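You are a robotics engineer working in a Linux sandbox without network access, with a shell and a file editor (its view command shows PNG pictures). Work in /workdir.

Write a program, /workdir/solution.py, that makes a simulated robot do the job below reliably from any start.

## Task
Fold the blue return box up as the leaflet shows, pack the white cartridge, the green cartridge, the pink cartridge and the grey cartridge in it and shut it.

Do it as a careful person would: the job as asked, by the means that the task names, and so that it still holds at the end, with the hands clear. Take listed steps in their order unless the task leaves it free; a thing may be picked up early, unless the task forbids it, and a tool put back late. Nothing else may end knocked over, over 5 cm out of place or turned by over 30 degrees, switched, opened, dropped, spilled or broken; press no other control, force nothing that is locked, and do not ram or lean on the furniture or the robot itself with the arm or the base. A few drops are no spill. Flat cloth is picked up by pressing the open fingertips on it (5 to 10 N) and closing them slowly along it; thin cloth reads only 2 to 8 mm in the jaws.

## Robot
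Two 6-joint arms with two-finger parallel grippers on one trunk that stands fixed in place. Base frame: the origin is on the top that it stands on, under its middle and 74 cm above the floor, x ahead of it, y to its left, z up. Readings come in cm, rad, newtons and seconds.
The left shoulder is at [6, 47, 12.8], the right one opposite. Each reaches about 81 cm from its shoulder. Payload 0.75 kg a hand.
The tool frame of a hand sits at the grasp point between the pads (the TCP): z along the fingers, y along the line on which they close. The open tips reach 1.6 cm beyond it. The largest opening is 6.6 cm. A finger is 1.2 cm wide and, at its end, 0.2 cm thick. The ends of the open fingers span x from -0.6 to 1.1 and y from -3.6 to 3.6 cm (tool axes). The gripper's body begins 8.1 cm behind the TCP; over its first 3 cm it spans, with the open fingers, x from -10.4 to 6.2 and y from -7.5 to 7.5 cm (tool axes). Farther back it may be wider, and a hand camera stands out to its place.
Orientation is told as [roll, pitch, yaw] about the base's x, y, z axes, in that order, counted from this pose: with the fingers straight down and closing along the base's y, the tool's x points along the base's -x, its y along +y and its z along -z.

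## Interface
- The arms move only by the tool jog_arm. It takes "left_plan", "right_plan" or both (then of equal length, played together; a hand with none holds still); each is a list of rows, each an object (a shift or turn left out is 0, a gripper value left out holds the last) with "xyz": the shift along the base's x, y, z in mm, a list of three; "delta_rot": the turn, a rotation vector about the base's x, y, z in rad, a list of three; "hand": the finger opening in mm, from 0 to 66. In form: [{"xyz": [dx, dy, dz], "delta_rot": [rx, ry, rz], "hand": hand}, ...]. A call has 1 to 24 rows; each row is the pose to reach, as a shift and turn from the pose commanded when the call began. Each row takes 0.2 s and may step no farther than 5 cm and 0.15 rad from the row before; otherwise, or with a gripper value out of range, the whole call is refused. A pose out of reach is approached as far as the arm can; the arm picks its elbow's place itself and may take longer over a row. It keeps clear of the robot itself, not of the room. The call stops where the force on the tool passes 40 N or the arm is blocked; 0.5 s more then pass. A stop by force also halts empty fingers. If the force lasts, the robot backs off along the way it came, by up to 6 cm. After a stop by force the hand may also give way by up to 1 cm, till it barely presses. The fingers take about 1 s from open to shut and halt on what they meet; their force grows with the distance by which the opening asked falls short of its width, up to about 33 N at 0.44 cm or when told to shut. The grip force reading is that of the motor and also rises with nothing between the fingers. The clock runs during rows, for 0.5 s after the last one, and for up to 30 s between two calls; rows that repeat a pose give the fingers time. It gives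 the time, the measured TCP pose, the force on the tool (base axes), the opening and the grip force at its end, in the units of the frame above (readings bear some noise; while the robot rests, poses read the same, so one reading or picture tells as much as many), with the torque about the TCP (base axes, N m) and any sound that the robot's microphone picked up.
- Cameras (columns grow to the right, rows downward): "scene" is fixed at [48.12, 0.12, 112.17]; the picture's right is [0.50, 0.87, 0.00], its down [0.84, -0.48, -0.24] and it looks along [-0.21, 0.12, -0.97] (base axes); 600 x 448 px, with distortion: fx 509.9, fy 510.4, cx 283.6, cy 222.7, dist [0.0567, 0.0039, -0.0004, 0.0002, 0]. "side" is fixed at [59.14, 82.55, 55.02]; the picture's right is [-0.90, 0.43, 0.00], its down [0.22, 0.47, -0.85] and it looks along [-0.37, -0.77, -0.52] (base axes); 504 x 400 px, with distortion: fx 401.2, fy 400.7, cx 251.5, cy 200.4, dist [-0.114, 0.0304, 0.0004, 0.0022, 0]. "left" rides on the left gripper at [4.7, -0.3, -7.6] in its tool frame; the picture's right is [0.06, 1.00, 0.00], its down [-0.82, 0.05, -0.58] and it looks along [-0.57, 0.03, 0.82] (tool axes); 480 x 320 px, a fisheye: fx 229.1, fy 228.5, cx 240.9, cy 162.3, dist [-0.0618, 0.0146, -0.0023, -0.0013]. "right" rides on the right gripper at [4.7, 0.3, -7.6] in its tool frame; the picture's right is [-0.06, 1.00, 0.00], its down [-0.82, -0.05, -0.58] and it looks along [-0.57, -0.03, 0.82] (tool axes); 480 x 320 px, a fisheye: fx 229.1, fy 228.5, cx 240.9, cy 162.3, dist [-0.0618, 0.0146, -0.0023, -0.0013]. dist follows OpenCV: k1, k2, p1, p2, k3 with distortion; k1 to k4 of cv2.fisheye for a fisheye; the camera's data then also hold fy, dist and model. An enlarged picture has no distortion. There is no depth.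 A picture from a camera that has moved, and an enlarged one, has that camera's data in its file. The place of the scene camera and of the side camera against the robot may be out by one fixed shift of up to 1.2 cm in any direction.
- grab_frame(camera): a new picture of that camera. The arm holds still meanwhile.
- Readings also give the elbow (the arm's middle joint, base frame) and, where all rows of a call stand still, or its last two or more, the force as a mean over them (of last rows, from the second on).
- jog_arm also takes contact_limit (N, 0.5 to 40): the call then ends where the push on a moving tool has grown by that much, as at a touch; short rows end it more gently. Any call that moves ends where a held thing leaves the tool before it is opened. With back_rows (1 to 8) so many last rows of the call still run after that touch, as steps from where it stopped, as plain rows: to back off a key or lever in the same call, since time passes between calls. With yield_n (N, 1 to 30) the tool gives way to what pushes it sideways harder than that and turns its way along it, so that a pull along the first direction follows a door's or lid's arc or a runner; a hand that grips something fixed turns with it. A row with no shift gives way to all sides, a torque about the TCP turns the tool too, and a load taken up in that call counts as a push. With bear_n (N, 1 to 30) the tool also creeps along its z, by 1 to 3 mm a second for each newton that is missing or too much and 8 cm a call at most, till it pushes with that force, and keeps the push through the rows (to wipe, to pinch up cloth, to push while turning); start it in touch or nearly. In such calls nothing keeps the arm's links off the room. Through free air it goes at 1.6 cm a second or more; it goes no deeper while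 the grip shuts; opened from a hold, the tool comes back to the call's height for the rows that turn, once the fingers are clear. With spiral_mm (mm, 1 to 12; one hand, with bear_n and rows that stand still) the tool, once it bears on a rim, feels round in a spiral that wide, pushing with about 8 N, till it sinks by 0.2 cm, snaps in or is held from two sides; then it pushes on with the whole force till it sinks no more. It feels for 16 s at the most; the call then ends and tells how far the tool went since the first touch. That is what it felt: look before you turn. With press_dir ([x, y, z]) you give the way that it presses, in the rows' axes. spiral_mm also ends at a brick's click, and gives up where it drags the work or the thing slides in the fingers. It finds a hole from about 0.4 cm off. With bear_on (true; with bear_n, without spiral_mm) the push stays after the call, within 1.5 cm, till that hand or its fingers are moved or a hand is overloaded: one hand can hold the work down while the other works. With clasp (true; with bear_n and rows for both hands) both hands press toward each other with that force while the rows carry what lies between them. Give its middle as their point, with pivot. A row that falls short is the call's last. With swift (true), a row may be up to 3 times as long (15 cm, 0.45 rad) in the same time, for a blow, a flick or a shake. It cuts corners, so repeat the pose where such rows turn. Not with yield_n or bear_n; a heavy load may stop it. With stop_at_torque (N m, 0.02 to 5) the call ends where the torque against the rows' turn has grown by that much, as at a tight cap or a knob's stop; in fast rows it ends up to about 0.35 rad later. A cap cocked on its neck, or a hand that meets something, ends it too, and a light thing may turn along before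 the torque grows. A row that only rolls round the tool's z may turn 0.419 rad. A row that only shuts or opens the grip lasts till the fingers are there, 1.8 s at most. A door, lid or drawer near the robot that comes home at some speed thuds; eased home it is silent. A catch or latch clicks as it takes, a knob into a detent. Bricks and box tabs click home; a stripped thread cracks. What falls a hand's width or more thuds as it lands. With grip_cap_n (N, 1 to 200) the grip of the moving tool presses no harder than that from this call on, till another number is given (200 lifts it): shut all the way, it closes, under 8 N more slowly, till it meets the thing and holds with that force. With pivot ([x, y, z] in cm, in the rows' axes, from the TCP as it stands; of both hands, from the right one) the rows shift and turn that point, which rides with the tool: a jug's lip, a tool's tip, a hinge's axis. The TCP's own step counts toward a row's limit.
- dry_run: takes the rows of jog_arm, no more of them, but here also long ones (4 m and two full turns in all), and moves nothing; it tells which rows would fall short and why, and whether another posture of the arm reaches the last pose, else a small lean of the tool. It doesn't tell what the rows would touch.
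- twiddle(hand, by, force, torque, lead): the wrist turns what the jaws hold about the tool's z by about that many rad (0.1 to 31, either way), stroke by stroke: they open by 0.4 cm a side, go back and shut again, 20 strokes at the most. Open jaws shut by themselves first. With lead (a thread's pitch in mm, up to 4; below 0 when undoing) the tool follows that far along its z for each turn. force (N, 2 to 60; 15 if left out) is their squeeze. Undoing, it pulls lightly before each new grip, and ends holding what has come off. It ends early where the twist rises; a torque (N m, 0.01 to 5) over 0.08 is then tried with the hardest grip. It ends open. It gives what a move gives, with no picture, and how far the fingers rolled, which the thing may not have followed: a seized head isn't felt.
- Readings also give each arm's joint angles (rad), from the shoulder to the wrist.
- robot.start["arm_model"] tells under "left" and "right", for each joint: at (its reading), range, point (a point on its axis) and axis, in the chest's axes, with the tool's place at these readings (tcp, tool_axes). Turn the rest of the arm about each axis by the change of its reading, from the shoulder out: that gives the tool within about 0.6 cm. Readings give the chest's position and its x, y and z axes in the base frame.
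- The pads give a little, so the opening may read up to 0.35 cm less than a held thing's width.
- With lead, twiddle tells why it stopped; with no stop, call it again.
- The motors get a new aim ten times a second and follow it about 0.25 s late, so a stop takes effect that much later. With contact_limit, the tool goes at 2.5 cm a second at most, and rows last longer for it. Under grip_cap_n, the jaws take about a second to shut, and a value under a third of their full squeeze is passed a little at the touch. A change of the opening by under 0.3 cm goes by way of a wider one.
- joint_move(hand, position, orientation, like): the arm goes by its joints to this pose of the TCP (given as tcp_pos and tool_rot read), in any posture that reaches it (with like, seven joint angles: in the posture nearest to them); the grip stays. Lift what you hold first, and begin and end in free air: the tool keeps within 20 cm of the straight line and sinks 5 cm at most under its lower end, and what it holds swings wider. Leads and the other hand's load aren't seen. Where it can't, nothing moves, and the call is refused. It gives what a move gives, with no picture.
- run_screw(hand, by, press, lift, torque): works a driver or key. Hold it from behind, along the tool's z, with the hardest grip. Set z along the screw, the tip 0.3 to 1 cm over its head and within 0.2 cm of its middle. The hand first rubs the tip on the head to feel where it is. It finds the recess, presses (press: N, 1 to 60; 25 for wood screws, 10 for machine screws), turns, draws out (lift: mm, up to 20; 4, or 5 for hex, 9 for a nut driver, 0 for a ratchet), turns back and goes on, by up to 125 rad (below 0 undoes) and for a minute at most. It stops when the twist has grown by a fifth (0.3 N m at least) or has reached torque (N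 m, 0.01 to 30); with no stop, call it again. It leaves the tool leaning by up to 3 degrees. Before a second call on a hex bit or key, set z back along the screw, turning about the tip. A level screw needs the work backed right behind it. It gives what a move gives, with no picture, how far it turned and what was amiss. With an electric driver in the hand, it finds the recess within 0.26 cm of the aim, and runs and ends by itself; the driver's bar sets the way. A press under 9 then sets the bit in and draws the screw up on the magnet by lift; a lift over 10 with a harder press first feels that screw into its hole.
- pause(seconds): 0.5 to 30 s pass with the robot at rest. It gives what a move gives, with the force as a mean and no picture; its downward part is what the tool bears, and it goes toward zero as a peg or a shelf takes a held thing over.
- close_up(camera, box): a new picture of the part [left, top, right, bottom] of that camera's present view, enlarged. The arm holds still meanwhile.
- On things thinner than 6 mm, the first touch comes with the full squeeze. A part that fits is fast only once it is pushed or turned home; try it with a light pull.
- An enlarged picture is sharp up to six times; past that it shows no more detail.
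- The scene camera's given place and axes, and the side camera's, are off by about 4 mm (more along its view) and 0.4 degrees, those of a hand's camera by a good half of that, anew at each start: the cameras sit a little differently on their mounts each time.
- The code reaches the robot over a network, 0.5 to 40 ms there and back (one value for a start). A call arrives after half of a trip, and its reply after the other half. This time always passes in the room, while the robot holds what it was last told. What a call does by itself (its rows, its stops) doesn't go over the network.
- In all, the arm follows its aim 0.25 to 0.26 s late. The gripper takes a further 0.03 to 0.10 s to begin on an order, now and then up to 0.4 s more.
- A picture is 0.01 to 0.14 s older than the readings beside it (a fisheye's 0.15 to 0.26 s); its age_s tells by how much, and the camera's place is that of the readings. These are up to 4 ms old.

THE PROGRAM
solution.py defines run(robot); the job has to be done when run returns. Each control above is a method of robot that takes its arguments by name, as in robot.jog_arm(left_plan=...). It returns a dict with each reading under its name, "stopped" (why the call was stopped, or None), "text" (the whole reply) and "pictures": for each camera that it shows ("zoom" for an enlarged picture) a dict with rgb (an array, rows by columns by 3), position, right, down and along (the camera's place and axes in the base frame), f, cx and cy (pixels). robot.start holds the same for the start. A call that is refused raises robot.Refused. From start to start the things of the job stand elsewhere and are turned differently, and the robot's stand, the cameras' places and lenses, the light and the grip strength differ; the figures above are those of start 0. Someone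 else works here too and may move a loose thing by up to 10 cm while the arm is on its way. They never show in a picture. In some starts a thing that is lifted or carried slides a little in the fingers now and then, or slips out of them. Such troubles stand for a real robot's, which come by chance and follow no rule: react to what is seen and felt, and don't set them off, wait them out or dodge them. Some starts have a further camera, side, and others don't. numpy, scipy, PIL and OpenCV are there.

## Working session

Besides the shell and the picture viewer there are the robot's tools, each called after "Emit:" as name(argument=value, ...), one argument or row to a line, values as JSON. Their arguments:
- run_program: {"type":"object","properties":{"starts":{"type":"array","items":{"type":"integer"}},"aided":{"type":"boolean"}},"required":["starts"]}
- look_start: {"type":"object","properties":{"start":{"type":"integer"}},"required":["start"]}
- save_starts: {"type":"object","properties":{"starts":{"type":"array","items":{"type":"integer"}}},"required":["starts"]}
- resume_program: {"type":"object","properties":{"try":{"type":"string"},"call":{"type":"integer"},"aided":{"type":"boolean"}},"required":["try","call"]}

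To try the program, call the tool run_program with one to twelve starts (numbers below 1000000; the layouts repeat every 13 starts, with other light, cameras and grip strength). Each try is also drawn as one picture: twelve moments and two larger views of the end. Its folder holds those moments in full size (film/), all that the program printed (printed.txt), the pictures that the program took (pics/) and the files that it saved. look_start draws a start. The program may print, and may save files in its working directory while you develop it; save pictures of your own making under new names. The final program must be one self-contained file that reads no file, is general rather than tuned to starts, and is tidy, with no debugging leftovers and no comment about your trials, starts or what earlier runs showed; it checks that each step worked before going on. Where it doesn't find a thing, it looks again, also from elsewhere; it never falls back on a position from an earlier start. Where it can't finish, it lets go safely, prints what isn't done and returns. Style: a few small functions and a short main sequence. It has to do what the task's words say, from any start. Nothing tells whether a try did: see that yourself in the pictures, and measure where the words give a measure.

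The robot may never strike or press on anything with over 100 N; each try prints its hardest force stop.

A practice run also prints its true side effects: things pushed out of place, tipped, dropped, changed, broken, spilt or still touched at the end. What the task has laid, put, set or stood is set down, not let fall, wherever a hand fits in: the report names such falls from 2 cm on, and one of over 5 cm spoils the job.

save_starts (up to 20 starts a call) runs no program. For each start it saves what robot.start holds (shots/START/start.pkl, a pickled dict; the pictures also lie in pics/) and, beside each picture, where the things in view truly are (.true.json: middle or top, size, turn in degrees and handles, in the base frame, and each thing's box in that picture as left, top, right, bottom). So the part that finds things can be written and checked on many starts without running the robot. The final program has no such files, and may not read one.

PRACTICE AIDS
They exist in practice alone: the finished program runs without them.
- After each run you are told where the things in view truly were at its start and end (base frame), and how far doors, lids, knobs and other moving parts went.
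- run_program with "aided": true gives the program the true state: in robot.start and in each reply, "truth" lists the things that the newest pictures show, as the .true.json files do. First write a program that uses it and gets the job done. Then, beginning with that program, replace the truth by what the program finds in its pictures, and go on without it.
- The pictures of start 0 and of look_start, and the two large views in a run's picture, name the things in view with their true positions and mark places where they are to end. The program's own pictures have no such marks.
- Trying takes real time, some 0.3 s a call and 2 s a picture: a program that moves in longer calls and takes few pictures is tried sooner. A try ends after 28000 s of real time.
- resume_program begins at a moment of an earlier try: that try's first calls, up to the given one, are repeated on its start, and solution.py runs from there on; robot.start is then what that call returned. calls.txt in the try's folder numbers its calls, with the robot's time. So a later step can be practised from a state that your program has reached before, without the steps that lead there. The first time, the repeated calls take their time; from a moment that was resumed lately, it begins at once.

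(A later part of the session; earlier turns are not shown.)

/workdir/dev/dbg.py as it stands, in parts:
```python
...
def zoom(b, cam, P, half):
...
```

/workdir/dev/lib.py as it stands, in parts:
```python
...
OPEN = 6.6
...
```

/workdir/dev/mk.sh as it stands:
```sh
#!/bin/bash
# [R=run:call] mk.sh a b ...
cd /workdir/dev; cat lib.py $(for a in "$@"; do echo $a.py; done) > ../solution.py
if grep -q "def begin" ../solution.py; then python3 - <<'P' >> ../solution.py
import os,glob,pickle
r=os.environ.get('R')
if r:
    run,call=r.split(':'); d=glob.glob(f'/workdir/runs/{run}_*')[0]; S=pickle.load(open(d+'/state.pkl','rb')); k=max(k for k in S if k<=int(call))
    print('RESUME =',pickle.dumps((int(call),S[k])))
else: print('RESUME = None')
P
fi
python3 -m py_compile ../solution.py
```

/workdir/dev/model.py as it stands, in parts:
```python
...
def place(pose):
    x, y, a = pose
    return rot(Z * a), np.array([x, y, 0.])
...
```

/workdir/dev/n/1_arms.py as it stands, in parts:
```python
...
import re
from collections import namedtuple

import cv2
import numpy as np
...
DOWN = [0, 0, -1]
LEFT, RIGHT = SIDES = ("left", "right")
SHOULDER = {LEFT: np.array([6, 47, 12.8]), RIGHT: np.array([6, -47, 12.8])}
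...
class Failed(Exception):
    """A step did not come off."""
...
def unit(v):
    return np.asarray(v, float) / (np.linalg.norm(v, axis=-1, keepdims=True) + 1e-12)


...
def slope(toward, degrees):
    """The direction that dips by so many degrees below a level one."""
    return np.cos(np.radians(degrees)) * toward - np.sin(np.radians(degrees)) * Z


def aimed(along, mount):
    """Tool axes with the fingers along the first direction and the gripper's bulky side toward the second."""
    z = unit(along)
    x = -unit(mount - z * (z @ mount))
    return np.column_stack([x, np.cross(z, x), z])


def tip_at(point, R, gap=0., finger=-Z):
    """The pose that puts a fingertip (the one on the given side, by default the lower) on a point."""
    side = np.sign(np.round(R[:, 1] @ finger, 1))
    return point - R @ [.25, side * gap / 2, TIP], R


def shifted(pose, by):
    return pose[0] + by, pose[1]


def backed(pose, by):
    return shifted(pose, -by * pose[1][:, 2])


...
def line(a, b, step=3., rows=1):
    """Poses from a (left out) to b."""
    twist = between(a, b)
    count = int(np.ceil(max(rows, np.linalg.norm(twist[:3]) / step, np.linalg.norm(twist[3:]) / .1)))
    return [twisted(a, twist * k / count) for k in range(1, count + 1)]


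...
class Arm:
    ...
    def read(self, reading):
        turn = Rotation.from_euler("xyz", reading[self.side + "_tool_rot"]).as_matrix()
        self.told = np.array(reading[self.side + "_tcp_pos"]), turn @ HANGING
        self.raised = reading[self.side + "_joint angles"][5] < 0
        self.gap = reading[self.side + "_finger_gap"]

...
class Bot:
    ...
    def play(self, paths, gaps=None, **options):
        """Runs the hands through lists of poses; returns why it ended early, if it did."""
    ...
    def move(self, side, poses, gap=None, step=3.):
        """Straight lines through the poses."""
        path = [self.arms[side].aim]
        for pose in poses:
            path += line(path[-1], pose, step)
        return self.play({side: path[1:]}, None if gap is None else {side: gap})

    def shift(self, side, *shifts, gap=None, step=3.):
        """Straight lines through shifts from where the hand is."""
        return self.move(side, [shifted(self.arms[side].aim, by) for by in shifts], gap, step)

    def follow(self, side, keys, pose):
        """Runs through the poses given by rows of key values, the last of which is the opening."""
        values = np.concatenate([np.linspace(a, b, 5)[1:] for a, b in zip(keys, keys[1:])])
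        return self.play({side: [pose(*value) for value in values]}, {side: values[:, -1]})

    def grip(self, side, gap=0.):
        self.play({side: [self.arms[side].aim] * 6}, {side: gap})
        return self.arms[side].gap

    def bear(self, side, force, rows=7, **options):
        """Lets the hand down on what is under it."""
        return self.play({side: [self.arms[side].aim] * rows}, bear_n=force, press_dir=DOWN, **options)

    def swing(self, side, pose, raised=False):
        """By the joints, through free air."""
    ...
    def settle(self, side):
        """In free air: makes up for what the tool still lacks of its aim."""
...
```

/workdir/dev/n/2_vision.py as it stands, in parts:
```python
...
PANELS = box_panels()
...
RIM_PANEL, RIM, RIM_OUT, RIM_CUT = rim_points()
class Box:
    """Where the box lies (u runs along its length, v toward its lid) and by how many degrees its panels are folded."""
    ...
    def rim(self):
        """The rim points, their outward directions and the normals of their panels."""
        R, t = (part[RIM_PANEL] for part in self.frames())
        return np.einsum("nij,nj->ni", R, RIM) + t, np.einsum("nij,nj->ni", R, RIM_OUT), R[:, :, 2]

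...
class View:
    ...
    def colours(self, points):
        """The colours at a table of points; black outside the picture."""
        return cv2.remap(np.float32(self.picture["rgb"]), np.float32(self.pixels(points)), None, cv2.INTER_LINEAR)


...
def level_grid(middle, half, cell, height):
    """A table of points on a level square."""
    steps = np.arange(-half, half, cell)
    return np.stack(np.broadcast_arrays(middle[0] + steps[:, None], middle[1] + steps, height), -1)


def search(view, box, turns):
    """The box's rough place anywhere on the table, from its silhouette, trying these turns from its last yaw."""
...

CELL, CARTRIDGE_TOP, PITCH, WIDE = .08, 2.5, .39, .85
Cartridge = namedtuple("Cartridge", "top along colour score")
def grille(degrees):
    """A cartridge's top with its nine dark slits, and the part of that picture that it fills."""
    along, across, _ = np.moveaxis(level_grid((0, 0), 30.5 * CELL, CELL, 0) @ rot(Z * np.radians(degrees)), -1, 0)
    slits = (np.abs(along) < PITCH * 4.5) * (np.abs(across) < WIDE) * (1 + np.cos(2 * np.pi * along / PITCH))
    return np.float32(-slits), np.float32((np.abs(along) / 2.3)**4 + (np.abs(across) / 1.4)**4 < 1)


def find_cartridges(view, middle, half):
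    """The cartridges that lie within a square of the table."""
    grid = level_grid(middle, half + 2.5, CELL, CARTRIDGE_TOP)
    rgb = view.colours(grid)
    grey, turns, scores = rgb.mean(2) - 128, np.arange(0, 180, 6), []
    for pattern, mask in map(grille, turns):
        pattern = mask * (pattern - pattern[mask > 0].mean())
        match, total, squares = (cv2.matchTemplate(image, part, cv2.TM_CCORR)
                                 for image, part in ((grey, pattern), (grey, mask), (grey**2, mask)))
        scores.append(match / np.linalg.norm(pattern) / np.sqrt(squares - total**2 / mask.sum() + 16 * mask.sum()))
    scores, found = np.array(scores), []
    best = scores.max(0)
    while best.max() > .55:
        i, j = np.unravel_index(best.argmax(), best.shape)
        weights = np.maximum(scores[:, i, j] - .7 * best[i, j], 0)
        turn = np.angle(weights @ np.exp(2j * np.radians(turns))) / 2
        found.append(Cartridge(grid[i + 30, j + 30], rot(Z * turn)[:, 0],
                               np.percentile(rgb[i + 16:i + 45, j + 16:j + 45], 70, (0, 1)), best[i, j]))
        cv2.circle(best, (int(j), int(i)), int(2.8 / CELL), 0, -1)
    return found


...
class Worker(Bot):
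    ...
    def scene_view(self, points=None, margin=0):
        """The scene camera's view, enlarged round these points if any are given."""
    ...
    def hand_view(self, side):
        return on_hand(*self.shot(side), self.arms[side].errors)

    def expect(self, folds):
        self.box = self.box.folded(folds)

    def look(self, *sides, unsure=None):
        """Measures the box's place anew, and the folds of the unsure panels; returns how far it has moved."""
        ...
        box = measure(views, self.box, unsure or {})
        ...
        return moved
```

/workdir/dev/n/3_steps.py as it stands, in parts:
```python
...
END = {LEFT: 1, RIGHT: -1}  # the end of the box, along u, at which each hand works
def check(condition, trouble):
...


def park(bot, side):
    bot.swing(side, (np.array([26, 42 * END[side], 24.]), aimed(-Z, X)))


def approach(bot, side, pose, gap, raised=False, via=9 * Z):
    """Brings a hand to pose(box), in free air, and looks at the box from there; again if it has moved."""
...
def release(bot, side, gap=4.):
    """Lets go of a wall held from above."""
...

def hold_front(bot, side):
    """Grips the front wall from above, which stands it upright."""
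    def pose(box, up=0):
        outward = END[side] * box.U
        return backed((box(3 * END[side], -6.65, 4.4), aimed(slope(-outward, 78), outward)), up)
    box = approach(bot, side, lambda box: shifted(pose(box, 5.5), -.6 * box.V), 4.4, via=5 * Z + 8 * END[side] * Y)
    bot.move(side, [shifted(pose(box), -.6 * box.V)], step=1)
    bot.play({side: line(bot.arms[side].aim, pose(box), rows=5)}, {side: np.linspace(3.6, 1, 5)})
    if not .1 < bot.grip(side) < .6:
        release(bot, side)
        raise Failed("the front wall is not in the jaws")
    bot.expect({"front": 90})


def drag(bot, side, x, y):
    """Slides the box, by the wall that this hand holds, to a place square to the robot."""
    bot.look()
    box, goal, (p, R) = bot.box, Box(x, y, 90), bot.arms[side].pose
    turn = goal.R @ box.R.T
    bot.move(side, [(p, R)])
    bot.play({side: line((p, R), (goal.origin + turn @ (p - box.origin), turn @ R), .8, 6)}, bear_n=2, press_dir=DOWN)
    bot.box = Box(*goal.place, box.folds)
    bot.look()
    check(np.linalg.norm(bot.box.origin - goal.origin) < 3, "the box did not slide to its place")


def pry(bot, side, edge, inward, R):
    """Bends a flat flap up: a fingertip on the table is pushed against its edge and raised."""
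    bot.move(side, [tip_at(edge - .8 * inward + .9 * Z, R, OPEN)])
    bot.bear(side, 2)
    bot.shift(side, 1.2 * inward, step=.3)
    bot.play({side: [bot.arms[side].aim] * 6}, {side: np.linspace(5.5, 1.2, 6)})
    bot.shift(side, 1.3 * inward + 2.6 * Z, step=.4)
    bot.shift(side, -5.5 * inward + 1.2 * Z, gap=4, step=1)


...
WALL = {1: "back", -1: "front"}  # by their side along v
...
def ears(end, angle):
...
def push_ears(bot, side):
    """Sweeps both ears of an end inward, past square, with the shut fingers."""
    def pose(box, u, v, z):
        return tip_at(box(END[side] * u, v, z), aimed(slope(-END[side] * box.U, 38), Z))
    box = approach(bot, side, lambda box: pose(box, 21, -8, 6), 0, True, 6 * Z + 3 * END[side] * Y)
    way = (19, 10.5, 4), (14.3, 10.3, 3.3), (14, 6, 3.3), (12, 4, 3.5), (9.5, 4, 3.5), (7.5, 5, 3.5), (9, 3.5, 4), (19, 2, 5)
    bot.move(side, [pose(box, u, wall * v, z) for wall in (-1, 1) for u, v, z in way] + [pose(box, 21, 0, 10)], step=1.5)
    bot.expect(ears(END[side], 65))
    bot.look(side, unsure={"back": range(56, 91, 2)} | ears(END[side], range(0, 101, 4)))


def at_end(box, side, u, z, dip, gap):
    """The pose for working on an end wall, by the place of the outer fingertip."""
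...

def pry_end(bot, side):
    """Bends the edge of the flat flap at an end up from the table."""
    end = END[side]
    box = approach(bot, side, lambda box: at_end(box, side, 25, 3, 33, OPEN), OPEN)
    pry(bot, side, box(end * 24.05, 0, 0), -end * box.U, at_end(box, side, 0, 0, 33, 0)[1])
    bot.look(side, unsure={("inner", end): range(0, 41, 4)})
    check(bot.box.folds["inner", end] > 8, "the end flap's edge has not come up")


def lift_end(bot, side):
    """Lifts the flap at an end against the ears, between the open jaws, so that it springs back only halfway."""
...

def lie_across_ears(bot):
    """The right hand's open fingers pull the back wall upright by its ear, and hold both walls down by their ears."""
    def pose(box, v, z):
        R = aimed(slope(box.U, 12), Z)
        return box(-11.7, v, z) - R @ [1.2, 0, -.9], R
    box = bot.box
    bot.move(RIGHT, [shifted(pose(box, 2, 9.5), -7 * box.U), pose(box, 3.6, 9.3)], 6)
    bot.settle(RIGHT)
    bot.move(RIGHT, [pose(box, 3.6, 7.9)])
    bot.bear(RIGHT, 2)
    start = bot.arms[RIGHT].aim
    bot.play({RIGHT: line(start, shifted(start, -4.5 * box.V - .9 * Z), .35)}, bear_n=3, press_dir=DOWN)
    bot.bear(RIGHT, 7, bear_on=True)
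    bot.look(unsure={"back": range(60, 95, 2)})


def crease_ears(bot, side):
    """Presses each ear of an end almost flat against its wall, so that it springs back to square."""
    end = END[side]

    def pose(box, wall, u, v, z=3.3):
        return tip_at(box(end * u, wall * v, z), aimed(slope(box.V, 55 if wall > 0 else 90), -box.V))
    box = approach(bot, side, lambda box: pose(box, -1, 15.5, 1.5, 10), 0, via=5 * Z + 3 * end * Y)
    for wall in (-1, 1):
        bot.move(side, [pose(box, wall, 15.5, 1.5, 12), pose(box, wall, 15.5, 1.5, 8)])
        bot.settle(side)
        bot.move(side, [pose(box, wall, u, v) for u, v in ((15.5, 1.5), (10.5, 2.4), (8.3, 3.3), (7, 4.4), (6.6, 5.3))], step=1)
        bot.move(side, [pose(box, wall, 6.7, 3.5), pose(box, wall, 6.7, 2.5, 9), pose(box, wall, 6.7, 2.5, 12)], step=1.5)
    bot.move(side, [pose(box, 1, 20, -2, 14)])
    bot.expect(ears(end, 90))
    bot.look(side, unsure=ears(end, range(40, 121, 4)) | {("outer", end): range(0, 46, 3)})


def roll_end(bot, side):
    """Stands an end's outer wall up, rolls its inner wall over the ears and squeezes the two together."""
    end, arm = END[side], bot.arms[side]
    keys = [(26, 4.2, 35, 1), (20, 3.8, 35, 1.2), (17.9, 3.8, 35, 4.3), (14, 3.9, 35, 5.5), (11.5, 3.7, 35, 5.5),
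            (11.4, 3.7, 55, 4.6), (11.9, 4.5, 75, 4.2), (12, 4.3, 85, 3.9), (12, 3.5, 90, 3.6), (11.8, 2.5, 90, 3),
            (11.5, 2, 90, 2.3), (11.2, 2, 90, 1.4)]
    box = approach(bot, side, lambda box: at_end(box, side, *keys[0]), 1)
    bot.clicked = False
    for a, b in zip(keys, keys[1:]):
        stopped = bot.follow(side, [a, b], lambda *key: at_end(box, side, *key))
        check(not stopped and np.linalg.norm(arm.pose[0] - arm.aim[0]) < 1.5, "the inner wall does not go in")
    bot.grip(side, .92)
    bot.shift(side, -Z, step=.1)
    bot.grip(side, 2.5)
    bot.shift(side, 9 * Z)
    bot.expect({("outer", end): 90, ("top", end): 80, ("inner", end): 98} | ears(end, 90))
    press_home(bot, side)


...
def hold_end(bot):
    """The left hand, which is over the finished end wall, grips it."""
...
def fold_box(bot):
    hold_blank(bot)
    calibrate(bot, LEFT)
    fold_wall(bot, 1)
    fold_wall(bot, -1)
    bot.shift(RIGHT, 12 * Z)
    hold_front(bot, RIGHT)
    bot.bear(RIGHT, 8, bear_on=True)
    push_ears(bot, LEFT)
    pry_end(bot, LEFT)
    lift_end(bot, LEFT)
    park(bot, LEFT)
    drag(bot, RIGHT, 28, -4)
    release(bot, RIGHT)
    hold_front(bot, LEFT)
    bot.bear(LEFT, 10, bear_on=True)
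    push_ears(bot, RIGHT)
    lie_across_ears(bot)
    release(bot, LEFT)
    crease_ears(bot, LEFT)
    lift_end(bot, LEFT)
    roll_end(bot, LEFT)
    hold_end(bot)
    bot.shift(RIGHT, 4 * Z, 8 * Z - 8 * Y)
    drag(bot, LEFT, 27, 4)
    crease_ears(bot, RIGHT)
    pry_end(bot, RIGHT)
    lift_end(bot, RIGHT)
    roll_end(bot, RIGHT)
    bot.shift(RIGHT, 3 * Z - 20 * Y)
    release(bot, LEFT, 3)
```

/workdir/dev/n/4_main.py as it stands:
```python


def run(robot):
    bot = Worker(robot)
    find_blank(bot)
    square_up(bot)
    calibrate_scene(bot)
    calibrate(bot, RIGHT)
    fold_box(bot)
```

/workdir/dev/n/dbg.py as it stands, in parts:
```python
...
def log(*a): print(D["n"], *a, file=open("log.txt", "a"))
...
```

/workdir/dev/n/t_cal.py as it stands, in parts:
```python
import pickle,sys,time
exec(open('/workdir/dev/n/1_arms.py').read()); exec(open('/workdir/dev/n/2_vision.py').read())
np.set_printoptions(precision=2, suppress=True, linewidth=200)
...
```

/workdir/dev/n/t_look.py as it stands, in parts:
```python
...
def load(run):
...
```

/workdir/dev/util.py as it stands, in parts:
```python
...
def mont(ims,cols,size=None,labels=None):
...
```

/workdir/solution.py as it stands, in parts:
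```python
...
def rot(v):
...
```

```bash
cd /workdir; cat > /tmp/c.py <<'E'
import sys,json,time; exec(open('/workdir/dev/n/t_look.py').read().split("if __name__")[0])
Ls=load('069_start0')
ims=[]
for n,k,c,a in ((383,1,(27.55,26.2),-18),(383,1,(29.3,32.75),-12),(269,0,(29.3,32.75),-12),(277,0,(27.55,26.2),-18)):
    v=[l for l in Ls if l['n']==n][0]['views'][k]
    g=level_grid((0,0),3.2,.02,0)@rot(Z*np.radians(a)).T+[*c,2.55]
    im=v.colours(g); ims.append(np.uint8(im)[...,::-1])
    p=im[:,140:180].mean((1,2)); from scipy.signal import find_peaks
    print((find_peaks(-p,prominence=6)[0]*.02-3.2).round(2), p[100:220].min(),p[100:220].max())
    q=im[100:220].mean((0,2)); print(q[80:240:5].round())
cv2.imwrite('/workdir/view/a.png',mont(ims,4,320,['']*4))
E
python3 /tmp/c.py
```

```text
[-2.6  -1.54 -1.08 -0.62 -0.16  0.3   0.76  1.2   1.68  3.1 ] 52.783756 159.74922
[ 73.  82.  86.  88.  91.  92.  96.  99. 102. 112. 113. 112. 112. 113. 113. 113. 113. 113. 112. 112. 112. 113. 111. 111. 108. 116. 135. 142. 139. 139. 139. 142.]
[-2.68 -1.54 -1.06 -0.62 -0.16  0.3   0.76  1.22  1.7 ] 65.76725 214.15846
[180. 188. 186. 186. 187. 190. 188. 158. 144. 149. 149. 149. 150. 150. 149. 150. 151. 151. 150. 151. 147. 128. 114.  95.  77.  70.  59.  36.  14.   0.   0.   0.]
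[-1.56 -1.08 -0.64 -0.2   0.28  0.74  1.2   1.66] 150.08647 169.56
[185. 193. 196. 197. 196. 192. 186. 178. 170. 163. 161. 160. 160. 160. 160. 160. 159. 159. 159. 158. 158. 159. 159. 162. 167. 175. 183. 189. 191. 190. 185. 178.]
[-2.64 -1.56 -1.1  -0.64 -0.18  0.28  0.74  1.2   1.66  2.72] 56.035133 144.88126
[128. 139. 143. 142. 142. 141. 140. 135. 116. 111. 111. 110. 109. 108. 107. 106. 105. 104. 103. 103. 102. 102. 101.  99.  99.  98. 111. 120. 119. 118. 118. 117.]
```

View /workdir/view/a.png

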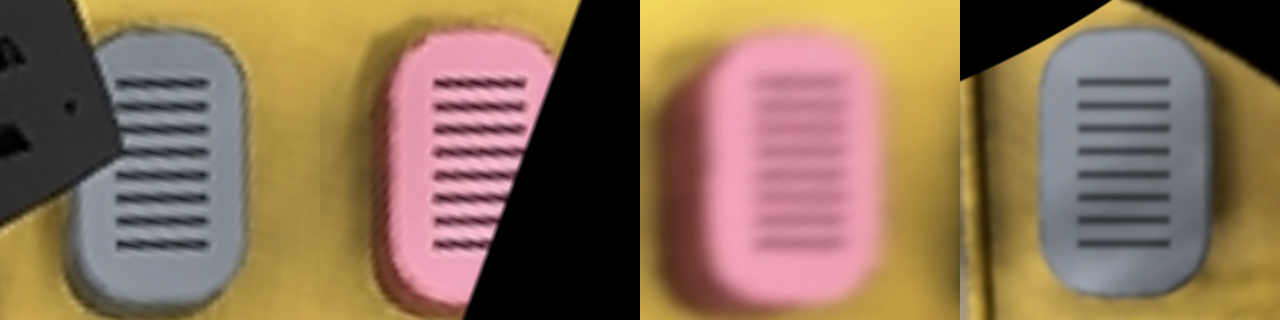

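```bash
cd /workdir; python3 - <<'E'
p='dev/n/2_vision.py'; s=open(p).read()
s=s.replace("CELL, CARTRIDGE_TOP, PITCH, WIDE = .08, 2.5, .39, .85","CELL, CARTRIDGE_TOP, SLIT_PITCH = .08, 2.5, .46")
s=s.replace("with its nine dark slits","with its eight dark slits")
s=s.replace("slits = (np.abs(along) < PITCH * 4.5) * (np.abs(across) < WIDE) * (1 + np.cos(2 * np.pi * along / PITCH))","slits = (np.abs(along) < 4 * SLIT_PITCH) * (np.abs(across) < .9) * (.7 - np.cos(2 * np.pi * along / SLIT_PITCH))")
s=s.replace("while best.max() > .55:","while best.max() > THR:")
open(p,'w').write(s)
E
cat > /tmp/c.py <<'E'
import sys,json,time; exec(open('/workdir/dev/n/t_look.py').read().split("if __name__")[0])
Ls=load('069_start0'); L5=load('066_start5'); THR=.38
V=[[l for l in Ls if l['n']==n][0]['views'][k] for n,k in ((269,0),(383,1),(340,0),(277,0))]+[[l for l in L5 if l['n']==274][0]['views'][0]]+[[l for l in L5 if l['n']==283][0]['views'][0]]
for v in V: print([(c.top[:2].round(1).tolist(),round(np.degrees(np.arctan2(c.along[1],c.along[0]))),round(float(c.score),2)) for c in find_cartridges(v,(30,33),13)])
for L in Ls[::6]+L5[::6]:
    print(L['n'],[(c.top[:2].round(1).tolist(),round(float(c.score),2)) for c in find_cartridges(L['views'][-1],(22,0),28)])
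E
time python3 /tmp/c.py; python3 - <<'E'
import json,glob
f=sorted(glob.glob('/workdir/runs/069_start0/pics/*zoom.json'))[-1]; print(open(f).read()[:600])
E
```

```text
[([27.5, 26.2], -18, 0.72), ([29.3, 32.8], -12, 0.71), ([31.1, 39.3], -17, 0.62), ([32.8, 45.8], -10, 0.57), ([31.5, 36.3], -12, 0.41), ([37.5, 45.4], -12, 0.4), ([32.0, 42.4], -13, 0.39)]
[([27.6, 26.3], -19, 0.72)]
[([27.5, 26.2], -17, 0.54), ([37.2, 43.5], -15, 0.45), ([29.3, 32.7], -12, 0.42), ([31.1, 39.3], -18, 0.42), ([28.1, 23.0], -12, 0.41)]
[([27.6, 26.3], -18, 0.78)]
[([29.5, 26.9], 16, 0.79), ([27.9, 33.4], 11, 0.71), ([26.4, 40.0], 16, 0.66), ([27.8, 37.1], 19, 0.41), ([26.3, 43.4], 10, 0.41), ([20.9, 46.1], 19, 0.38)]
[([29.1, 26.7], 15, 0.46)]
243 []
289 []
357 [([27.6, 26.2], 0.71)]
4 []
76 [([12.1, 8.9], 0.38)]
124 []
168 [([33.3, -7.3], 0.39)]
203 [([29.5, 26.9], 0.81), ([24.5, -16.2], 0.43)]
245 [([29.9, 27.1], 0.55)]
{"position": [48.12, 0.12, 112.17], "right": [0.4978, 0.8673, 0.0], "down": [0.8415, -0.4831, -0.2418], "along": [-0.2097, 0.1204, -0.9703], "f": 1036.2, "cx": 417.9, "cy": 155.2, "age_s": 0.025}
real	0m10.502s
user	0m8.568s
sys	0m0.941s
```

```bash
cd /workdir; python3 - <<'E'
p='dev/n/2_vision.py'; s=open(p).read()
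s=s.replace("while best.max() > THR:","while best.max() > .55:")
open(p,'w').write(s)
p='dev/n/3_steps.py'; s=open(p).read()
s=s.replace('''def park(bot, side):
    bot.swing(side, (np.array([26, 42 * END[side], 24.]), aimed(-Z, X)))
''','''def attempt(step, bot, *args):
    """Does a step, and again from where it left off if it fails."""
    for _ in range(2):
        try:
            return step(bot, *args)
        except Failed as trouble:
            print(f"Trying again: {trouble}.")
    return step(bot, *args)


def park(bot, side):
    bot.swing(side, (np.array([26, 44 * END[side], 26.]), aimed(-Z, X)))
''')
a=s.index('def drag('); b=s.index('def pry(')
s=s[:a]+'''def drag(bot, side, goal):
    """Slides the box to a place by the wall that this hand holds."""
    bot.look()
    for _ in range(3):
        box, (p, R) = bot.box, bot.arms[side].pose
        places = np.linspace(box.place, goal.place, 4 + int(np.abs((goal.place - box.place) * [1, 1, .3]).max()))
        path = [(place(*(p - box.origin) @ box.R), place.R @ box.R.T @ R) for place in starmap(Box, places)]
        bot.move(side, path[:1])
        bot.play({side: path}, bear_n=2, press_dir=DOWN)
        bot.box = Box(*goal.place, box.folds)
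        if bot.look() < 1.2:
            return
    raise Failed("the box does not slide to its place")


'''+s[b:]
s=s.replace("drag(bot, RIGHT, 28, -4)","drag(bot, RIGHT, Box(28, -4, 90))").replace("drag(bot, LEFT, 27, 4)","drag(bot, LEFT, Box(27, 4, 90))")
s=s.replace("-.6 * box.V), 4.4, via","-.6 * box.V), 3.8, via").replace("np.linspace(3.6, 1, 5)","np.linspace(3.3, 1, 5)").replace("-6.65, 4.4), aimed(slope(-outward, 78)","-6.65, 4.6), aimed(slope(-outward, 78)")
s=s.replace('''    bot.shift(RIGHT, 3 * Z - 20 * Y)
    release(bot, LEFT, 3)
''','''    bot.shift(RIGHT, 3 * Z - 20 * Y)
    park(bot, RIGHT)
''')
s=s.replace('''    bot.expect(ears(END[side], 65))''','''    bot.expect(ears(END[side], 70))''')
s+='''

# ---------------------------------------------------------------- packing

HUES = {"white": (0, 0, 1), "green": (-1, 1, 0), "pink": (1, -1, 0), "grey": (-1, -1, -1)}
SLOTS = [(-4.7, 3.2), (1.7, 3.2), (-1.7, -2.2), (4.7, -2.2)] + [(u, v) for v in (3.2, .5, -2.2) for u in range(-5, 6)]


def leaning(point, along):
    """The pose for a cartridge that lies along a direction; the gripper leans toward that end."""
    return point + .6 * along, aimed(slope(-along, 73), along)


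def survey(bot):
    """The cartridges in the box and those outside it; the left hand's camera looks for any that are missing."""
    park(bot, LEFT)
    bot.look()
    box, found = bot.box, []

    def add(view, middle):
        found.extend([new for new in find_cartridges(view, middle, 16)
                      if all(np.linalg.norm(new.top - old.top) > 2 for old in found)])
    for middle in (30, 38), (28, 8), (8, 28), (28, -22):
        if len(found) < len(HUES):
            add(bot.scene_view(level_grid(middle, 16, 3.9, 2).reshape(-1, 3), 4), middle)
    for x, y, toward in (32, 42, X), (32, 26, X), (14, 26, -Y), (*box.origin[:2], -box.V):
        if len(found) < len(HUES):
            bot.swing(LEFT, leaning(np.array([x, y, 14]), toward))
            add(bot.hand_view(LEFT), (x, y))
    check(len(found) == len(HUES), "a cartridge is not in sight")
    inside = [np.all(np.abs((one.top - box.origin) @ box.R)[:2] < [9, 5.5]) for one in found]
    return [list(compress(found, np.equal(inside, where))) for where in (True, False)]


def pick(bot, cartridge):
    """Grips a cartridge across its middle, after a look from close by, and lifts it."""
    def pose(cartridge, up):
        away = np.sign(cartridge.along @ (unit(cartridge.top - SHOULDER[LEFT]) + .3 * X))
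        return shifted(leaning(cartridge.top, away * cartridge.along), (up - .1) * Z)
    bot.swing(LEFT, pose(cartridge, 12))
    for _ in range(3):
        bot.move(LEFT, [pose(cartridge, 9), pose(cartridge, 4.5)], 5.4)
        bot.settle(LEFT)
        near = find_cartridges(bot.hand_view(LEFT), cartridge.top, 4)
        near = [one for one in near if np.abs(unit(one.colour) - unit(cartridge.colour)).max() < .1]
        check(near, "the cartridge is no longer where it was")
        before, cartridge = cartridge, min(near, key=lambda one: np.linalg.norm(one.top - cartridge.top))
        if np.linalg.norm(cartridge.top - before.top) < 1:
            break
    bot.move(LEFT, [pose(cartridge, 2.5), pose(cartridge, 0)], step=1)
    held = 3 < bot.grip(LEFT) < 3.8
    if not held:
        bot.grip(LEFT, 5.4)
    bot.shift(LEFT, 3 * Z, 8 * Z)
    check(held, "the cartridge is not in the jaws")


def put_in(bot, packed):
    """Sets the held cartridge down on a free spot of the box's floor."""
    def room(slot):
        ends = bot.box(*slot, CARTRIDGE_TOP) + np.outer([-1, 0, 1], bot.box.V)
        return min([4.2] + [np.linalg.norm(ends - one.top - k * one.along, axis=1).min()
                            for one in packed for k in (-1, 0, 1)])

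    def pose(up):
        return leaning(bot.box(*slot, 2.3 + up), -bot.box.V)
    slot = max(SLOTS, key=room)
    bot.move(LEFT, [shifted(pose(8), -6 * bot.box.V), pose(8)], step=2)
    bot.look(LEFT)
    bot.move(LEFT, [pose(8), pose(3)], step=2)
    bot.settle(LEFT)
    if bot.arms[LEFT].gap > 2.5:
        bot.move(LEFT, [pose(.8 if room(slot) > 3.5 else 2.6)], step=1)
        bot.bear(LEFT, 2, 6)
        bot.move(LEFT, [bot.arms[LEFT].pose])
    bot.grip(LEFT, 4.4)
    bot.shift(LEFT, 4 * Z, 9 * Z - 2 * bot.box.V, 13 * Z - 12 * bot.box.V, step=2)


def pack(bot):
    """Packs the cartridges in the order of their names."""
    drag(bot, LEFT, Box(27, -1, 145))
    release(bot, LEFT, 3)
    for _ in range(3 * len(HUES)):
        packed, loose = survey(bot)
        if not loose:
            return
        ordered = []
        for hue in HUES.values():
            ordered.append(max((one for one in packed + loose if all(one is not other for other in ordered)),
                               key=lambda one: one.colour @ hue))
        try:
            pick(bot, next(one for one in ordered if any(one is other for other in loose)))
            put_in(bot, packed)
        except Failed as trouble:
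            print(f"Trying again: {trouble}.")
    raise Failed("a cartridge is still outside the box")


# ---------------------------------------------------------------- shutting the box

def lid_axes(box, angle):
    """The lid's hinge, and the directions up the lid and out of its inner face when it leans forward by an angle."""
    hinge = box(0, 6.65, .15) + 6.38 * slope(box.V, -box.folds["back"])
    return hinge, slope(-box.V, angle - 90), slope(-box.V, angle)


def at_wing(box, side, angle, u, up, out, turn, gap):
    """The pose with the lid's side between the jaws, by the place of the fingertip in front of the lid."""
    hinge, S, N = lid_axes(box, angle)
    outward, turn = END[side] * box.U, np.radians(turn)
    R = aimed(-np.cos(turn) * outward - np.sin(turn) * N - .27 * S, S)
    return tip_at(hinge + u * outward + up * S + out * N, R, gap, N)


def at_tuck(box, angle, fold, radius=4.2):
    """The pose in which the right hand's shut fingers push the tuck flap to a fold."""
    hinge, S, N = lid_axes(box, angle)
    c, s = np.cos(np.radians(fold)), np.sin(np.radians(fold))
    point = hinge + 6 * box.U + 13 * S + radius * (c * S + s * N) + .6 * (s * S - c * N)
    return tip_at(point, aimed(slope(box.U, 65) + .2 * box.V, -box.V))


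def lean(box):
    return box.folds["back"] + box.folds["lid"] - 90


def pinch_wing(bot, side):
    """Sweeps a wing round with one finger while the other backs the lid, and pinches it flat on the lid."""
    keys = [(17.5, 6.2, -2.8, 0, 6), (12.9, 6.2, -2.8, 0, 6), (12.9, 6.2, -1, 0, 6), (12.8, 6.2, 2.3, 12, 6),
            (12.4, 6.2, 3.7, 30, 6), (11.3, 6.4, 4.4, 45, 6), (9.9, 7, 4.5, 32, 6), (8.2, 8, 3.7, 10, 6),
            (7.3, 9, 3, 0, 4.8), (7.3, 9.3, .6, 0, 1.1)]
    bot.look(unsure={"back": range(80, 95, 2), "lid": range(-10, 21, 2)})
    box = approach(bot, side, lambda box: at_wing(box, side, lean(box), *keys[0]), 6, True, 2 * Z + 2 * END[side] * Y)
    bot.follow(side, keys, lambda *key: at_wing(box, side, lean(box), *key))
    if not .45 < bot.grip(side) < .9:
        leave_wing(bot, side)
        raise Failed("the wing is not pinched against the lid")
    bot.expect({("wing", END[side]): 170})


def leave_wing(bot, side):
    """Lets go of the lid and its wing, and measures how far the wing springs back."""
    box, wing = bot.box, ("wing", END[side])
    keys = [(7.3, 9.3, .6, 0, 1.1), (7.3, 9, 3, 0, 4.8), (13, 9, 3, 0, 4.8), (19, 9, 3, 0, 4.8)]
    bot.follow(side, keys, lambda *key: at_wing(box, side, lean(box), *key))
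    bot.look(side, unsure={wing: range(0, 121, 4)})
    return bot.box.folds[wing]


def fold_wing(bot, side):
    pinch_wing(bot, side)
    check(leave_wing(bot, side) > 86, "the wing springs back too far")


def tuck_in(bot):
    """The left hand lowers the lid by its pinched wing while the right folds the tuck flap in behind the front wall."""
    def lid(angles):
        return [at_wing(box, LEFT, angle, 7.3, 9.3, .45, 0, .7) for angle in angles]
    box = bot.box
    bot.play({LEFT: lid(np.linspace(lean(box), 46, 24))})
    bot.expect({"lid": 136 - box.folds["back"]})
    bot.swing(RIGHT, shifted(at_tuck(box, 46, -35), 5 * Z - 10 * box.U))
    bot.look(RIGHT, unsure={"lid": range(30, 61, 2), "tuck": range(0, 61, 4)})
    seen = bot.box
    bot.move(RIGHT, [at_tuck(seen, 46, -35, 4.5)], 0)
    bot.settle(RIGHT)
    bot.play({RIGHT: [at_tuck(seen, 46, fold) for fold in range(-30, 137, 4)]})
    bot.play({LEFT: lid(range(48, 65, 2)), RIGHT: [at_tuck(seen, angle, 136) for angle in range(48, 65, 2)]})
    bot.play({LEFT: lid(range(66, 75, 2))})
    bot.shift(RIGHT, 2 * Z - 2.5 * box.V, 7 * Z - 4 * box.V - 6 * box.U, step=1.5)
    bot.grip(LEFT, 1.6)
    bot.move(LEFT, [backed(bot.arms[LEFT].aim, 5)], step=.5)
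    bot.shift(LEFT, 8 * box.U + 5 * Z)
    bot.expect({"lid": 75, "tuck": 100, ("wing", 1): 92})
    bot.look(LEFT, unsure={"lid": range(20, 95, 2)})
    check(bot.box.folds["lid"] > 66, "the tuck flap has not gone in")


def press_lid(bot):
    """Presses the lid down on the walls, and sees that it stays there."""
    def pose(box, z):
        return tip_at(box(0, -4, z), aimed(slope(box.U, 55), -box.V))
    box = approach(bot, RIGHT, lambda box: pose(box, 13), 0, via=3 * Z)
    bot.move(RIGHT, [pose(box, 10)], step=1)
    bot.bear(RIGHT, 8, 24)
    bot.shift(RIGHT, 7 * Z, 12 * Z - 15 * box.U)
    bot.expect({"lid": 90, "tuck": 90})
    bot.look(RIGHT, LEFT, unsure={"lid": range(50, 95, 2)})
    check(lean(bot.box) > 85, "the lid does not stay down")


def shut(bot):
    attempt(hold_front, bot, LEFT)
    drag(bot, LEFT, Box(29, -1, 90))
    bot.bear(LEFT, 14, bear_on=True)
    attempt(fold_wing, bot, RIGHT)
    bot.shift(RIGHT, 6 * Z - 4 * Y)
    release(bot, LEFT)
    attempt(hold_front, bot, RIGHT)
    drag(bot, RIGHT, Box(28, -4, 90))
    bot.bear(RIGHT, 14, bear_on=True)
    attempt(pinch_wing, bot, LEFT)
    release(bot, RIGHT)
    tuck_in(bot)
    attempt(press_lid, bot)
'''
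open(p,'w').write(s)
p='dev/n/1_arms.py'; s=open(p).read()
s=s.replace("from collections import namedtuple\n","from collections import namedtuple\nfrom itertools import compress, starmap\n")
open(p,'w').write(s)
p='dev/n/4_main.py'; s=open(p).read()
s+="    pack(bot)\n    shut(bot)\n"
open(p,'w').write(s)
E
cat > /tmp/rest.txt <<'E'
hold_end(bot)
bot.shift(RIGHT, 4 * Z, 8 * Z - 8 * Y)
drag(bot, LEFT, Box(27, 4, 90))
crease_ears(bot, RIGHT)
pry_end(bot, RIGHT)
lift_end(bot, RIGHT)
roll_end(bot, RIGHT)
bot.shift(RIGHT, 3 * Z - 20 * Y)
park(bot, RIGHT)
pack(bot)
shut(bot)
E
P="roll tuck" R=069_start0:337 dev/n/mk.sh "$(cat /tmp/rest.txt)"; sed -n '335,338p' runs/069_start0/calls.txt; head -3 runs/069_start0/calls.txt
```

```text
335 438.8 s jog_arm
336 441.3 s jog_arm
337 442.2 s jog_arm
338 443.3 s pause
1 0.1 s grab_frame
2 2.8 s joint_move
3 4.3 s joint_move
```

Emit:
resume_program(
  try="069_start0",
  call=337,
  aided=true,
)

```text
start 0: the program ran to its end; ended at 516 s after 60 calls; force stops 0; side effects: filter box right side is still touched; filter box right inner is still touched; picture: runs/070_start0/film.png
truly, at the start (base frame, cm): blue return box middle [26.3, -10.1, 0.2], turned 69.0 degrees; white cartridge middle [33.4, 44.7, 1.5], turned 168.0 degrees; blue return box inside top [26.0, -9.9, 0.3], turned 69.0 degrees; green cartridge middle [31.7, 38.2, 1.5], turned 162.0 degrees; pink cartridge middle [30.0, 31.8, 1.5], turned 168.0 degrees; grey cartridge middle [28.3, 25.3, 1.5], turned 162.0 degrees; blue return box left front ear middle [30.5, -26.1, 0.2], turned to -0.0 degrees (shut 90.0, open 0.0); small filter tray middle [30.8, 35.0, 0.6], turned 165.0 degrees; blue return box left inner wall middle [18.9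, -29.6, 0.2], turned to 0.0 degrees (shut 90.0, open 0.0); blue return box left wall top middle [20.1, -26.4, 0.2], turned to 0.0 degrees (shut 90.0, open 0.0); blue return box left outer wall middle [21.3, -23.2, 0.2], turned to 0.0 degrees (shut 90.0, open 0.0); blue return box front wall middle [35.5, -13.6, 0.2], turned to 0.0 degrees (shut 90.0, open 0.0); blue return box left back ear middle [12.5, -19.2, 0.2], turned to 0.0 degrees (shut 90.0, open 0.0); blue return box right inner wall middle [33.8, 9.5, 0.2], turned to 0.0 degrees (shut 90.0, open 0.0)
truly, at the end (base frame, cm): blue return box middle [27.6, 3.6, 0.5], turned 90.0 degrees; white cartridge middle [33.4, 44.7, 1.5], turned 168.0 degrees; blue return box inside top [27.2, 3.6, 0.6], turned 90.0 degrees; green cartridge middle [31.7, 38.2, 1.5], turned 162.0 degrees; pink cartridge middle [30.0, 31.8, 1.5], turned 168.0 degrees; grey cartridge middle [28.3, 25.3, 1.5], turned 162.0 degrees; blue return box right wall top middle [27.6, 14.3, 6.5], turned to 90.4 degrees (shut 90.0, open 0.0); blue return box right inner wall middle [27.6, 13.9, 3.4], turned to 90.0 degrees (shut 90.0, open 0.0); blue return box right outer wall middle [27.6, 14.5, 3.4], turned to 89.6 degrees (shut 90.0, open 0.0); blue return box right front ear middle [31.4, 14.2, 3.5], turned to 89.6 degrees (shut 90.0, open 0.0); blue return box right back ear middle [24.0, 14.2, 3.2], turned to 89.6 degrees (shut 90.0, open 0.0); blue return box left inner wall middle [27.6, -17.3, 0.7], turned to 0.6 degrees (shut 90.0, open 0.0); blue return box right lid wing middle [21.0, 15.9, 13.1], turned to 1.0 degrees (shut 90.0, open 0.0); blue return box left wall top middle [27.6, -13.8, 0.6], turned to 0.4 degrees (shut 90.0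, open 0.0); blue return box front wall middle [34.4, 3.7, 3.6], turned to 86.8 degrees (shut 90.0, open 0.0); blue return box back wall middle [21.0, 3.7, 3.6], turned to 90.5 degrees (shut 90.0, open 0.0)
truly, parts that move: blue return box left front ear turns from 90 (shut) to 0 (open) degrees: -0 at the start, -0 to 172 on the way, 89.1 at the end; blue return box left inner wall turns from 90 (shut) to 0 (open) degrees: 0 at the start, 0 to 6.5 on the way, 0.6 at the end; blue return box left wall top turns from 90 (shut) to 0 (open) degrees: 0 at the start, -0.2 to 7.5 on the way, 0.4 at the end; blue return box left outer wall turns from 90 (shut) to 0 (open) degrees: 0 at the start, 0 to 13 on the way, 13 at the end; blue return box front wall turns from 90 (shut) to 0 (open) degrees: 0 at the start, 0 to 88.8 on the way, 86.8 at the end; blue return box left back ear turns from 90 (shut) to 0 (open) degrees: 0 at the start, 0 to 160.2 on the way, 81.9 at the end; blue return box right inner wall turns from 90 (shut) to 0 (open) degrees: 0 at the start, 0 to 102.4 on the way, 90 at the end; blue return box left lid wing turns from 90 (shut) to 0 (open) degrees: 1.1 at the start, 0.9 to 1.1 on the way, 0.9 at the end
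FAILED 397 pry_end['right'] the end flap's edge has not come up
```

```bash
cd /workdir; cat runs/070_start0/log.txt | sed -E 's/ (L|T)=[01](\/-?0)?//g' | cut -c1-190
```

```text
338 >> hold_end[] t 442
341    look l [29.1 -3.8 87.7] err [ 0.1 -0.1 -0.3] be+=90 B=91 fe+=90/90 F=91 i+=98/90 o+=90/90 t+=80/89 be-=74/72 fe-=72/66 
345    grip 0.0 l tip [10.7 -0.1  3.6] F [ 2. -1.  8.] gap 0.87
346    lag [ 0.  -0.3 -1. ] r tip [-16.7  -0.9  13.8] F [ 8.  2. -5.] gap 6.05
346 >> drag['left'] t 454
347    look  [29.2 -3.8 87.4] err [ 0.  -0.1 -0.6] be+=90/90 B=91/91 fe+=90/90 F=91/88 i+=98/91 o+=90/90 t+=80/89 be-=74 fe-=72/65 
350    look  [27.1  3.9 90.2] err [ 0.1 -0.1 -0.8] tilt 1 be+=90/90 B=91/91 fe+=90/90 F=91/88 i+=98/91 o+=90/90 t+=80/90 be-=74 fe-=72 
350 >> crease_ears['right'] t 458
352    look  [27.1  4.2 90.6] err [-0.   0.2 -0.4] tilt 1 be+=90/90 B=91/91 fe+=90/90 F=91/88 i+=98/91 o+=90/90 t+=80/90 be-=74 fe-=72/65 
360    look r [27.1  4.1 90.5] err [ 0.1 -0.1 -0.5] tilt 1 be+=90/90 B=91 fe+=90/90 F=91 i+=98/91 o+=90/90 t+=80/90 be-=74/65 fe-=72/65 
378    look r [26.8  4.5 89.7] err [ 0.   0.  -0.3] be+=90/90 B=91/91 fe+=90/90 F=91/87 i+=98/91 o+=90/90 t+=80/90 be-=81 fe-=89 o-=1 
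378 >> pry_end['right'] t 494
380    look  [26.9  4.4 89.7] err [ 0.  -0.  -0.3] be+=90/90 B=91/91 fe+=90/90 F=91/87 i+=98/91 o+=90/90 t+=80/90 be-=81 fe-=89 o-=1 
388    look r [26.9  4.4 89.8] err [ 0.  -0.  -0.2] tilt 1 be+=90/90 B=91 fe+=90/90 F=91/87 i+=98/91 o+=90/90 t+=80/90 be-=81 fe-=89 o-=1/0 
390    bear 2 r tip [-23.   -0.1   3.1] F [ 1. -2.  8.] gap 6.56
397    look r [26.9  4.5 89.9] err [ 0.   0.1 -0.1] tilt 1 be+=90/90 B=91/90 fe+=90/90 F=91/87 i+=98/90 o+=90/90 t+=80/90 be-=81 fe-=89 o-=1 i-=-4/1 
397 FAILED pry_end the end flap's edge has not come up
```

```bash
cd /workdir
python3 - <<'E'
p='dev/n/3_steps.py'; s=open(p).read()
a=s.index('def pry_end('); b=s.index('def lie_across_ears')
s=s[:a]+'''def pry_end(bot):
    """Bends the edge of the flat flap at the left end up from the table."""
    box = approach(bot, LEFT, lambda box: at_end(box, LEFT, 25, 3, 33, OPEN), OPEN)
    pry(bot, LEFT, box(24.05, 0, 0), -box.U, at_end(box, LEFT, 0, 0, 33, 0)[1])
    bot.look(LEFT, unsure={("inner", 1): range(0, 41, 4)})
    check(bot.box.folds["inner", 1] > 8, "the end flap's edge has not come up")


def tilt_box(bot, degrees):
    """The left hand, which grips the finished end wall, tilts the other end of the box up."""
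    box, (p, R) = bot.box, bot.arms[LEFT].pose
    turn, foot = rot(box.V * np.radians(degrees)), box(10.8, 0, 0)
    p = foot + turn @ (box(10.45, (p - foot) @ box.V, p[2]) - foot)
    bot.play({LEFT: line(bot.arms[LEFT].aim, (p, turn @ aimed(-Z, -box.V)), rows=4)})


def lift_end(bot, side):
    """Lifts the flap at an end against the ears, between the open jaws, so that it springs back only halfway."""
    end, outer = END[side], ("outer", END[side])
    box = approach(bot, side, lambda box: at_end(box, side, 27, 4, 40, OPEN), OPEN, via=3 * Z)
    edge = box.rim()[0][RIM_PANEL == list(PANELS).index(("inner", end)), 2].max()
    entry = np.clip(edge - 1.3, .8, 3.2)
    bot.move(side, [at_end(box, side, 25.5, entry, 40, OPEN)])
    bot.settle(side)
    if side == RIGHT:
        tilt_box(bot, 4)
    bot.move(side, [at_end(box, side, 22, min(entry, 1.6), 40, OPEN)], step=.9)
    if side == RIGHT:
        tilt_box(bot, -1)
    arc = [(10.8 + 8.2 * np.cos(angle), .15 + 8.2 * np.sin(angle), 36) for angle in np.radians([30, 55, 75, 92, 65])]
    keys = [(22, min(entry, 1.6), 40), (19, 1, 40), *arc, (20, 4, 36), (27, 5, 36)]
    bot.follow(side, [(*key, OPEN) for key in keys], lambda *key: at_end(box, side, *key))
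    bot.look(side, unsure={outer: range(0, 61, 3), ("inner", end): range(0, 61, 4)})
    bot.shift(side, 8 * Z + 3 * end * Y)
    check(bot.box.folds[outer] > 28, "the end flap does not stay up")


'''+s[b:]
a=s.index('def crease_ears('); b=s.index('def roll_end')
s=s[:a]+'''def crease_ears(bot, side):
    """Presses each ear of an end flat against its wall, so that it springs back to square."""
    end, walls = END[side], list(WALL)[::-1]

    def pose(box, wall, u, v, z=3.3):
        return tip_at(box(end * u, wall * v, z), aimed(slope(box.V, 55 if wall > 0 else 90), -box.V))
    approach(bot, side, lambda box: pose(box, -1, 15.5, 1.5, 10), 0, via=5 * Z + 3 * end * Y)
    for reach in 5.3, 5.9, 6.4:
        box = bot.box
        for wall in walls:
            bot.move(side, [pose(box, wall, 15.5, 1.5, 12), pose(box, wall, 15.5, 1.5, 8)])
            bot.settle(side)
            way = (15.5, 1.5), (10.5, 2.4), (8.3, 3.3), (7, 4.4), (6.6, reach), (6.7, 3.5), (6.7, 2.5, 9), (6.7, 2.5, 12)
            bot.move(side, [pose(box, wall, *point) for point in way], step=1.2)
        bot.move(side, [pose(box, 1, 20, -2, 14)])
        bot.expect(ears(end, 90))
        bot.look(side, unsure=ears(end, range(40, 121, 4)) | {("outer", end): range(0, 46, 3)})
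        walls = [wall for wall in walls if bot.box.folds[WALL[wall] + " ear", end] < 85]
        if not walls:
            return
    check(min(map(bot.box.folds.get, ears(end, 0))) > 78, "an ear does not stay in")


'''+s[b:]
s=s.replace("pry_end(bot, LEFT)","pry_end(bot)").replace("    pry_end(bot, RIGHT)\n","").replace("    crease_ears(bot, RIGHT)\n","    tilt_box(bot, -1)\n    crease_ears(bot, RIGHT)\n")
s=s.replace('''("outer", end): 90, ("top", end): 80, ("inner", end): 98}''','''("outer", end): 90, ("top", end): 88, ("inner", end): 91}''')
open(p,'w').write(s)
E
cat > /tmp/rest.txt <<'E'
tilt_box(bot, -1)
crease_ears(bot, RIGHT)
lift_end(bot, RIGHT)
roll_end(bot, RIGHT)
bot.shift(RIGHT, 3 * Z - 20 * Y)
park(bot, RIGHT)
pack(bot)
shut(bot)
E
cat > dev/n/lg.sh <<'E'
#!/bin/bash
# lg.sh RUN [from-call [to-call]] : log, showing only folds that changed
python3 - "$@" <<'P'
import sys,glob,re
a=sys.argv; lo=int(a[2]) if len(a)>2 else 0; hi=int(a[3]) if len(a)>3 else 1e9; last={}
for l in open(sorted(glob.glob(f'/workdir/runs/{a[1]}*'))[0]+'/log.txt'):
    l=l.rstrip(); n=int(l.split()[0])
    if ' look ' in l:
        def f(m):
            k,e,t=m[1],m[2],m[3]; old=last.get(k,(None,None)); last[k]=(e,t or old[1])
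            return m[0] if e!=old[0] or t and (old[1] is None or abs(int(t)-int(old[1]))>2) else ''
        l=re.sub(r' ([a-zA-Z]+[+-]?)=(-?\d*)(?:/(-?\d+))?',f,l)
        m=re.search(r'err \[(.*?)\]',l)
        if m and all(abs(float(x))<t for x,t in zip(m[1].split(),(.25,.25,1))):
            l=l.replace(m[0],'')
            if '=' not in l and 'tilt' not in l and last.get('pl') and all(abs(float(x)-y)<t for x,y,t in zip(re.search(r'\[(.*?)\]',l)[1].split(),last['pl'],(.4,.4,1.5))): continue
        last['pl']=[float(x) for x in re.search(r'\[(.*?)\]',l)[1].split()]
    if lo<=n<=hi: print(re.sub(r'\. ',' ',re.sub(r' +',' ',l)).replace('.]',']').replace('[ ','[').replace(' ]',']').replace('; the commanded pose is now the measured one','')[:170])
P
E
chmod +x dev/n/lg.sh; P="roll tuck tilt" R=070_start0:350 dev/n/mk.sh "$(cat /tmp/rest.txt)"
```

```text
(no output)
```

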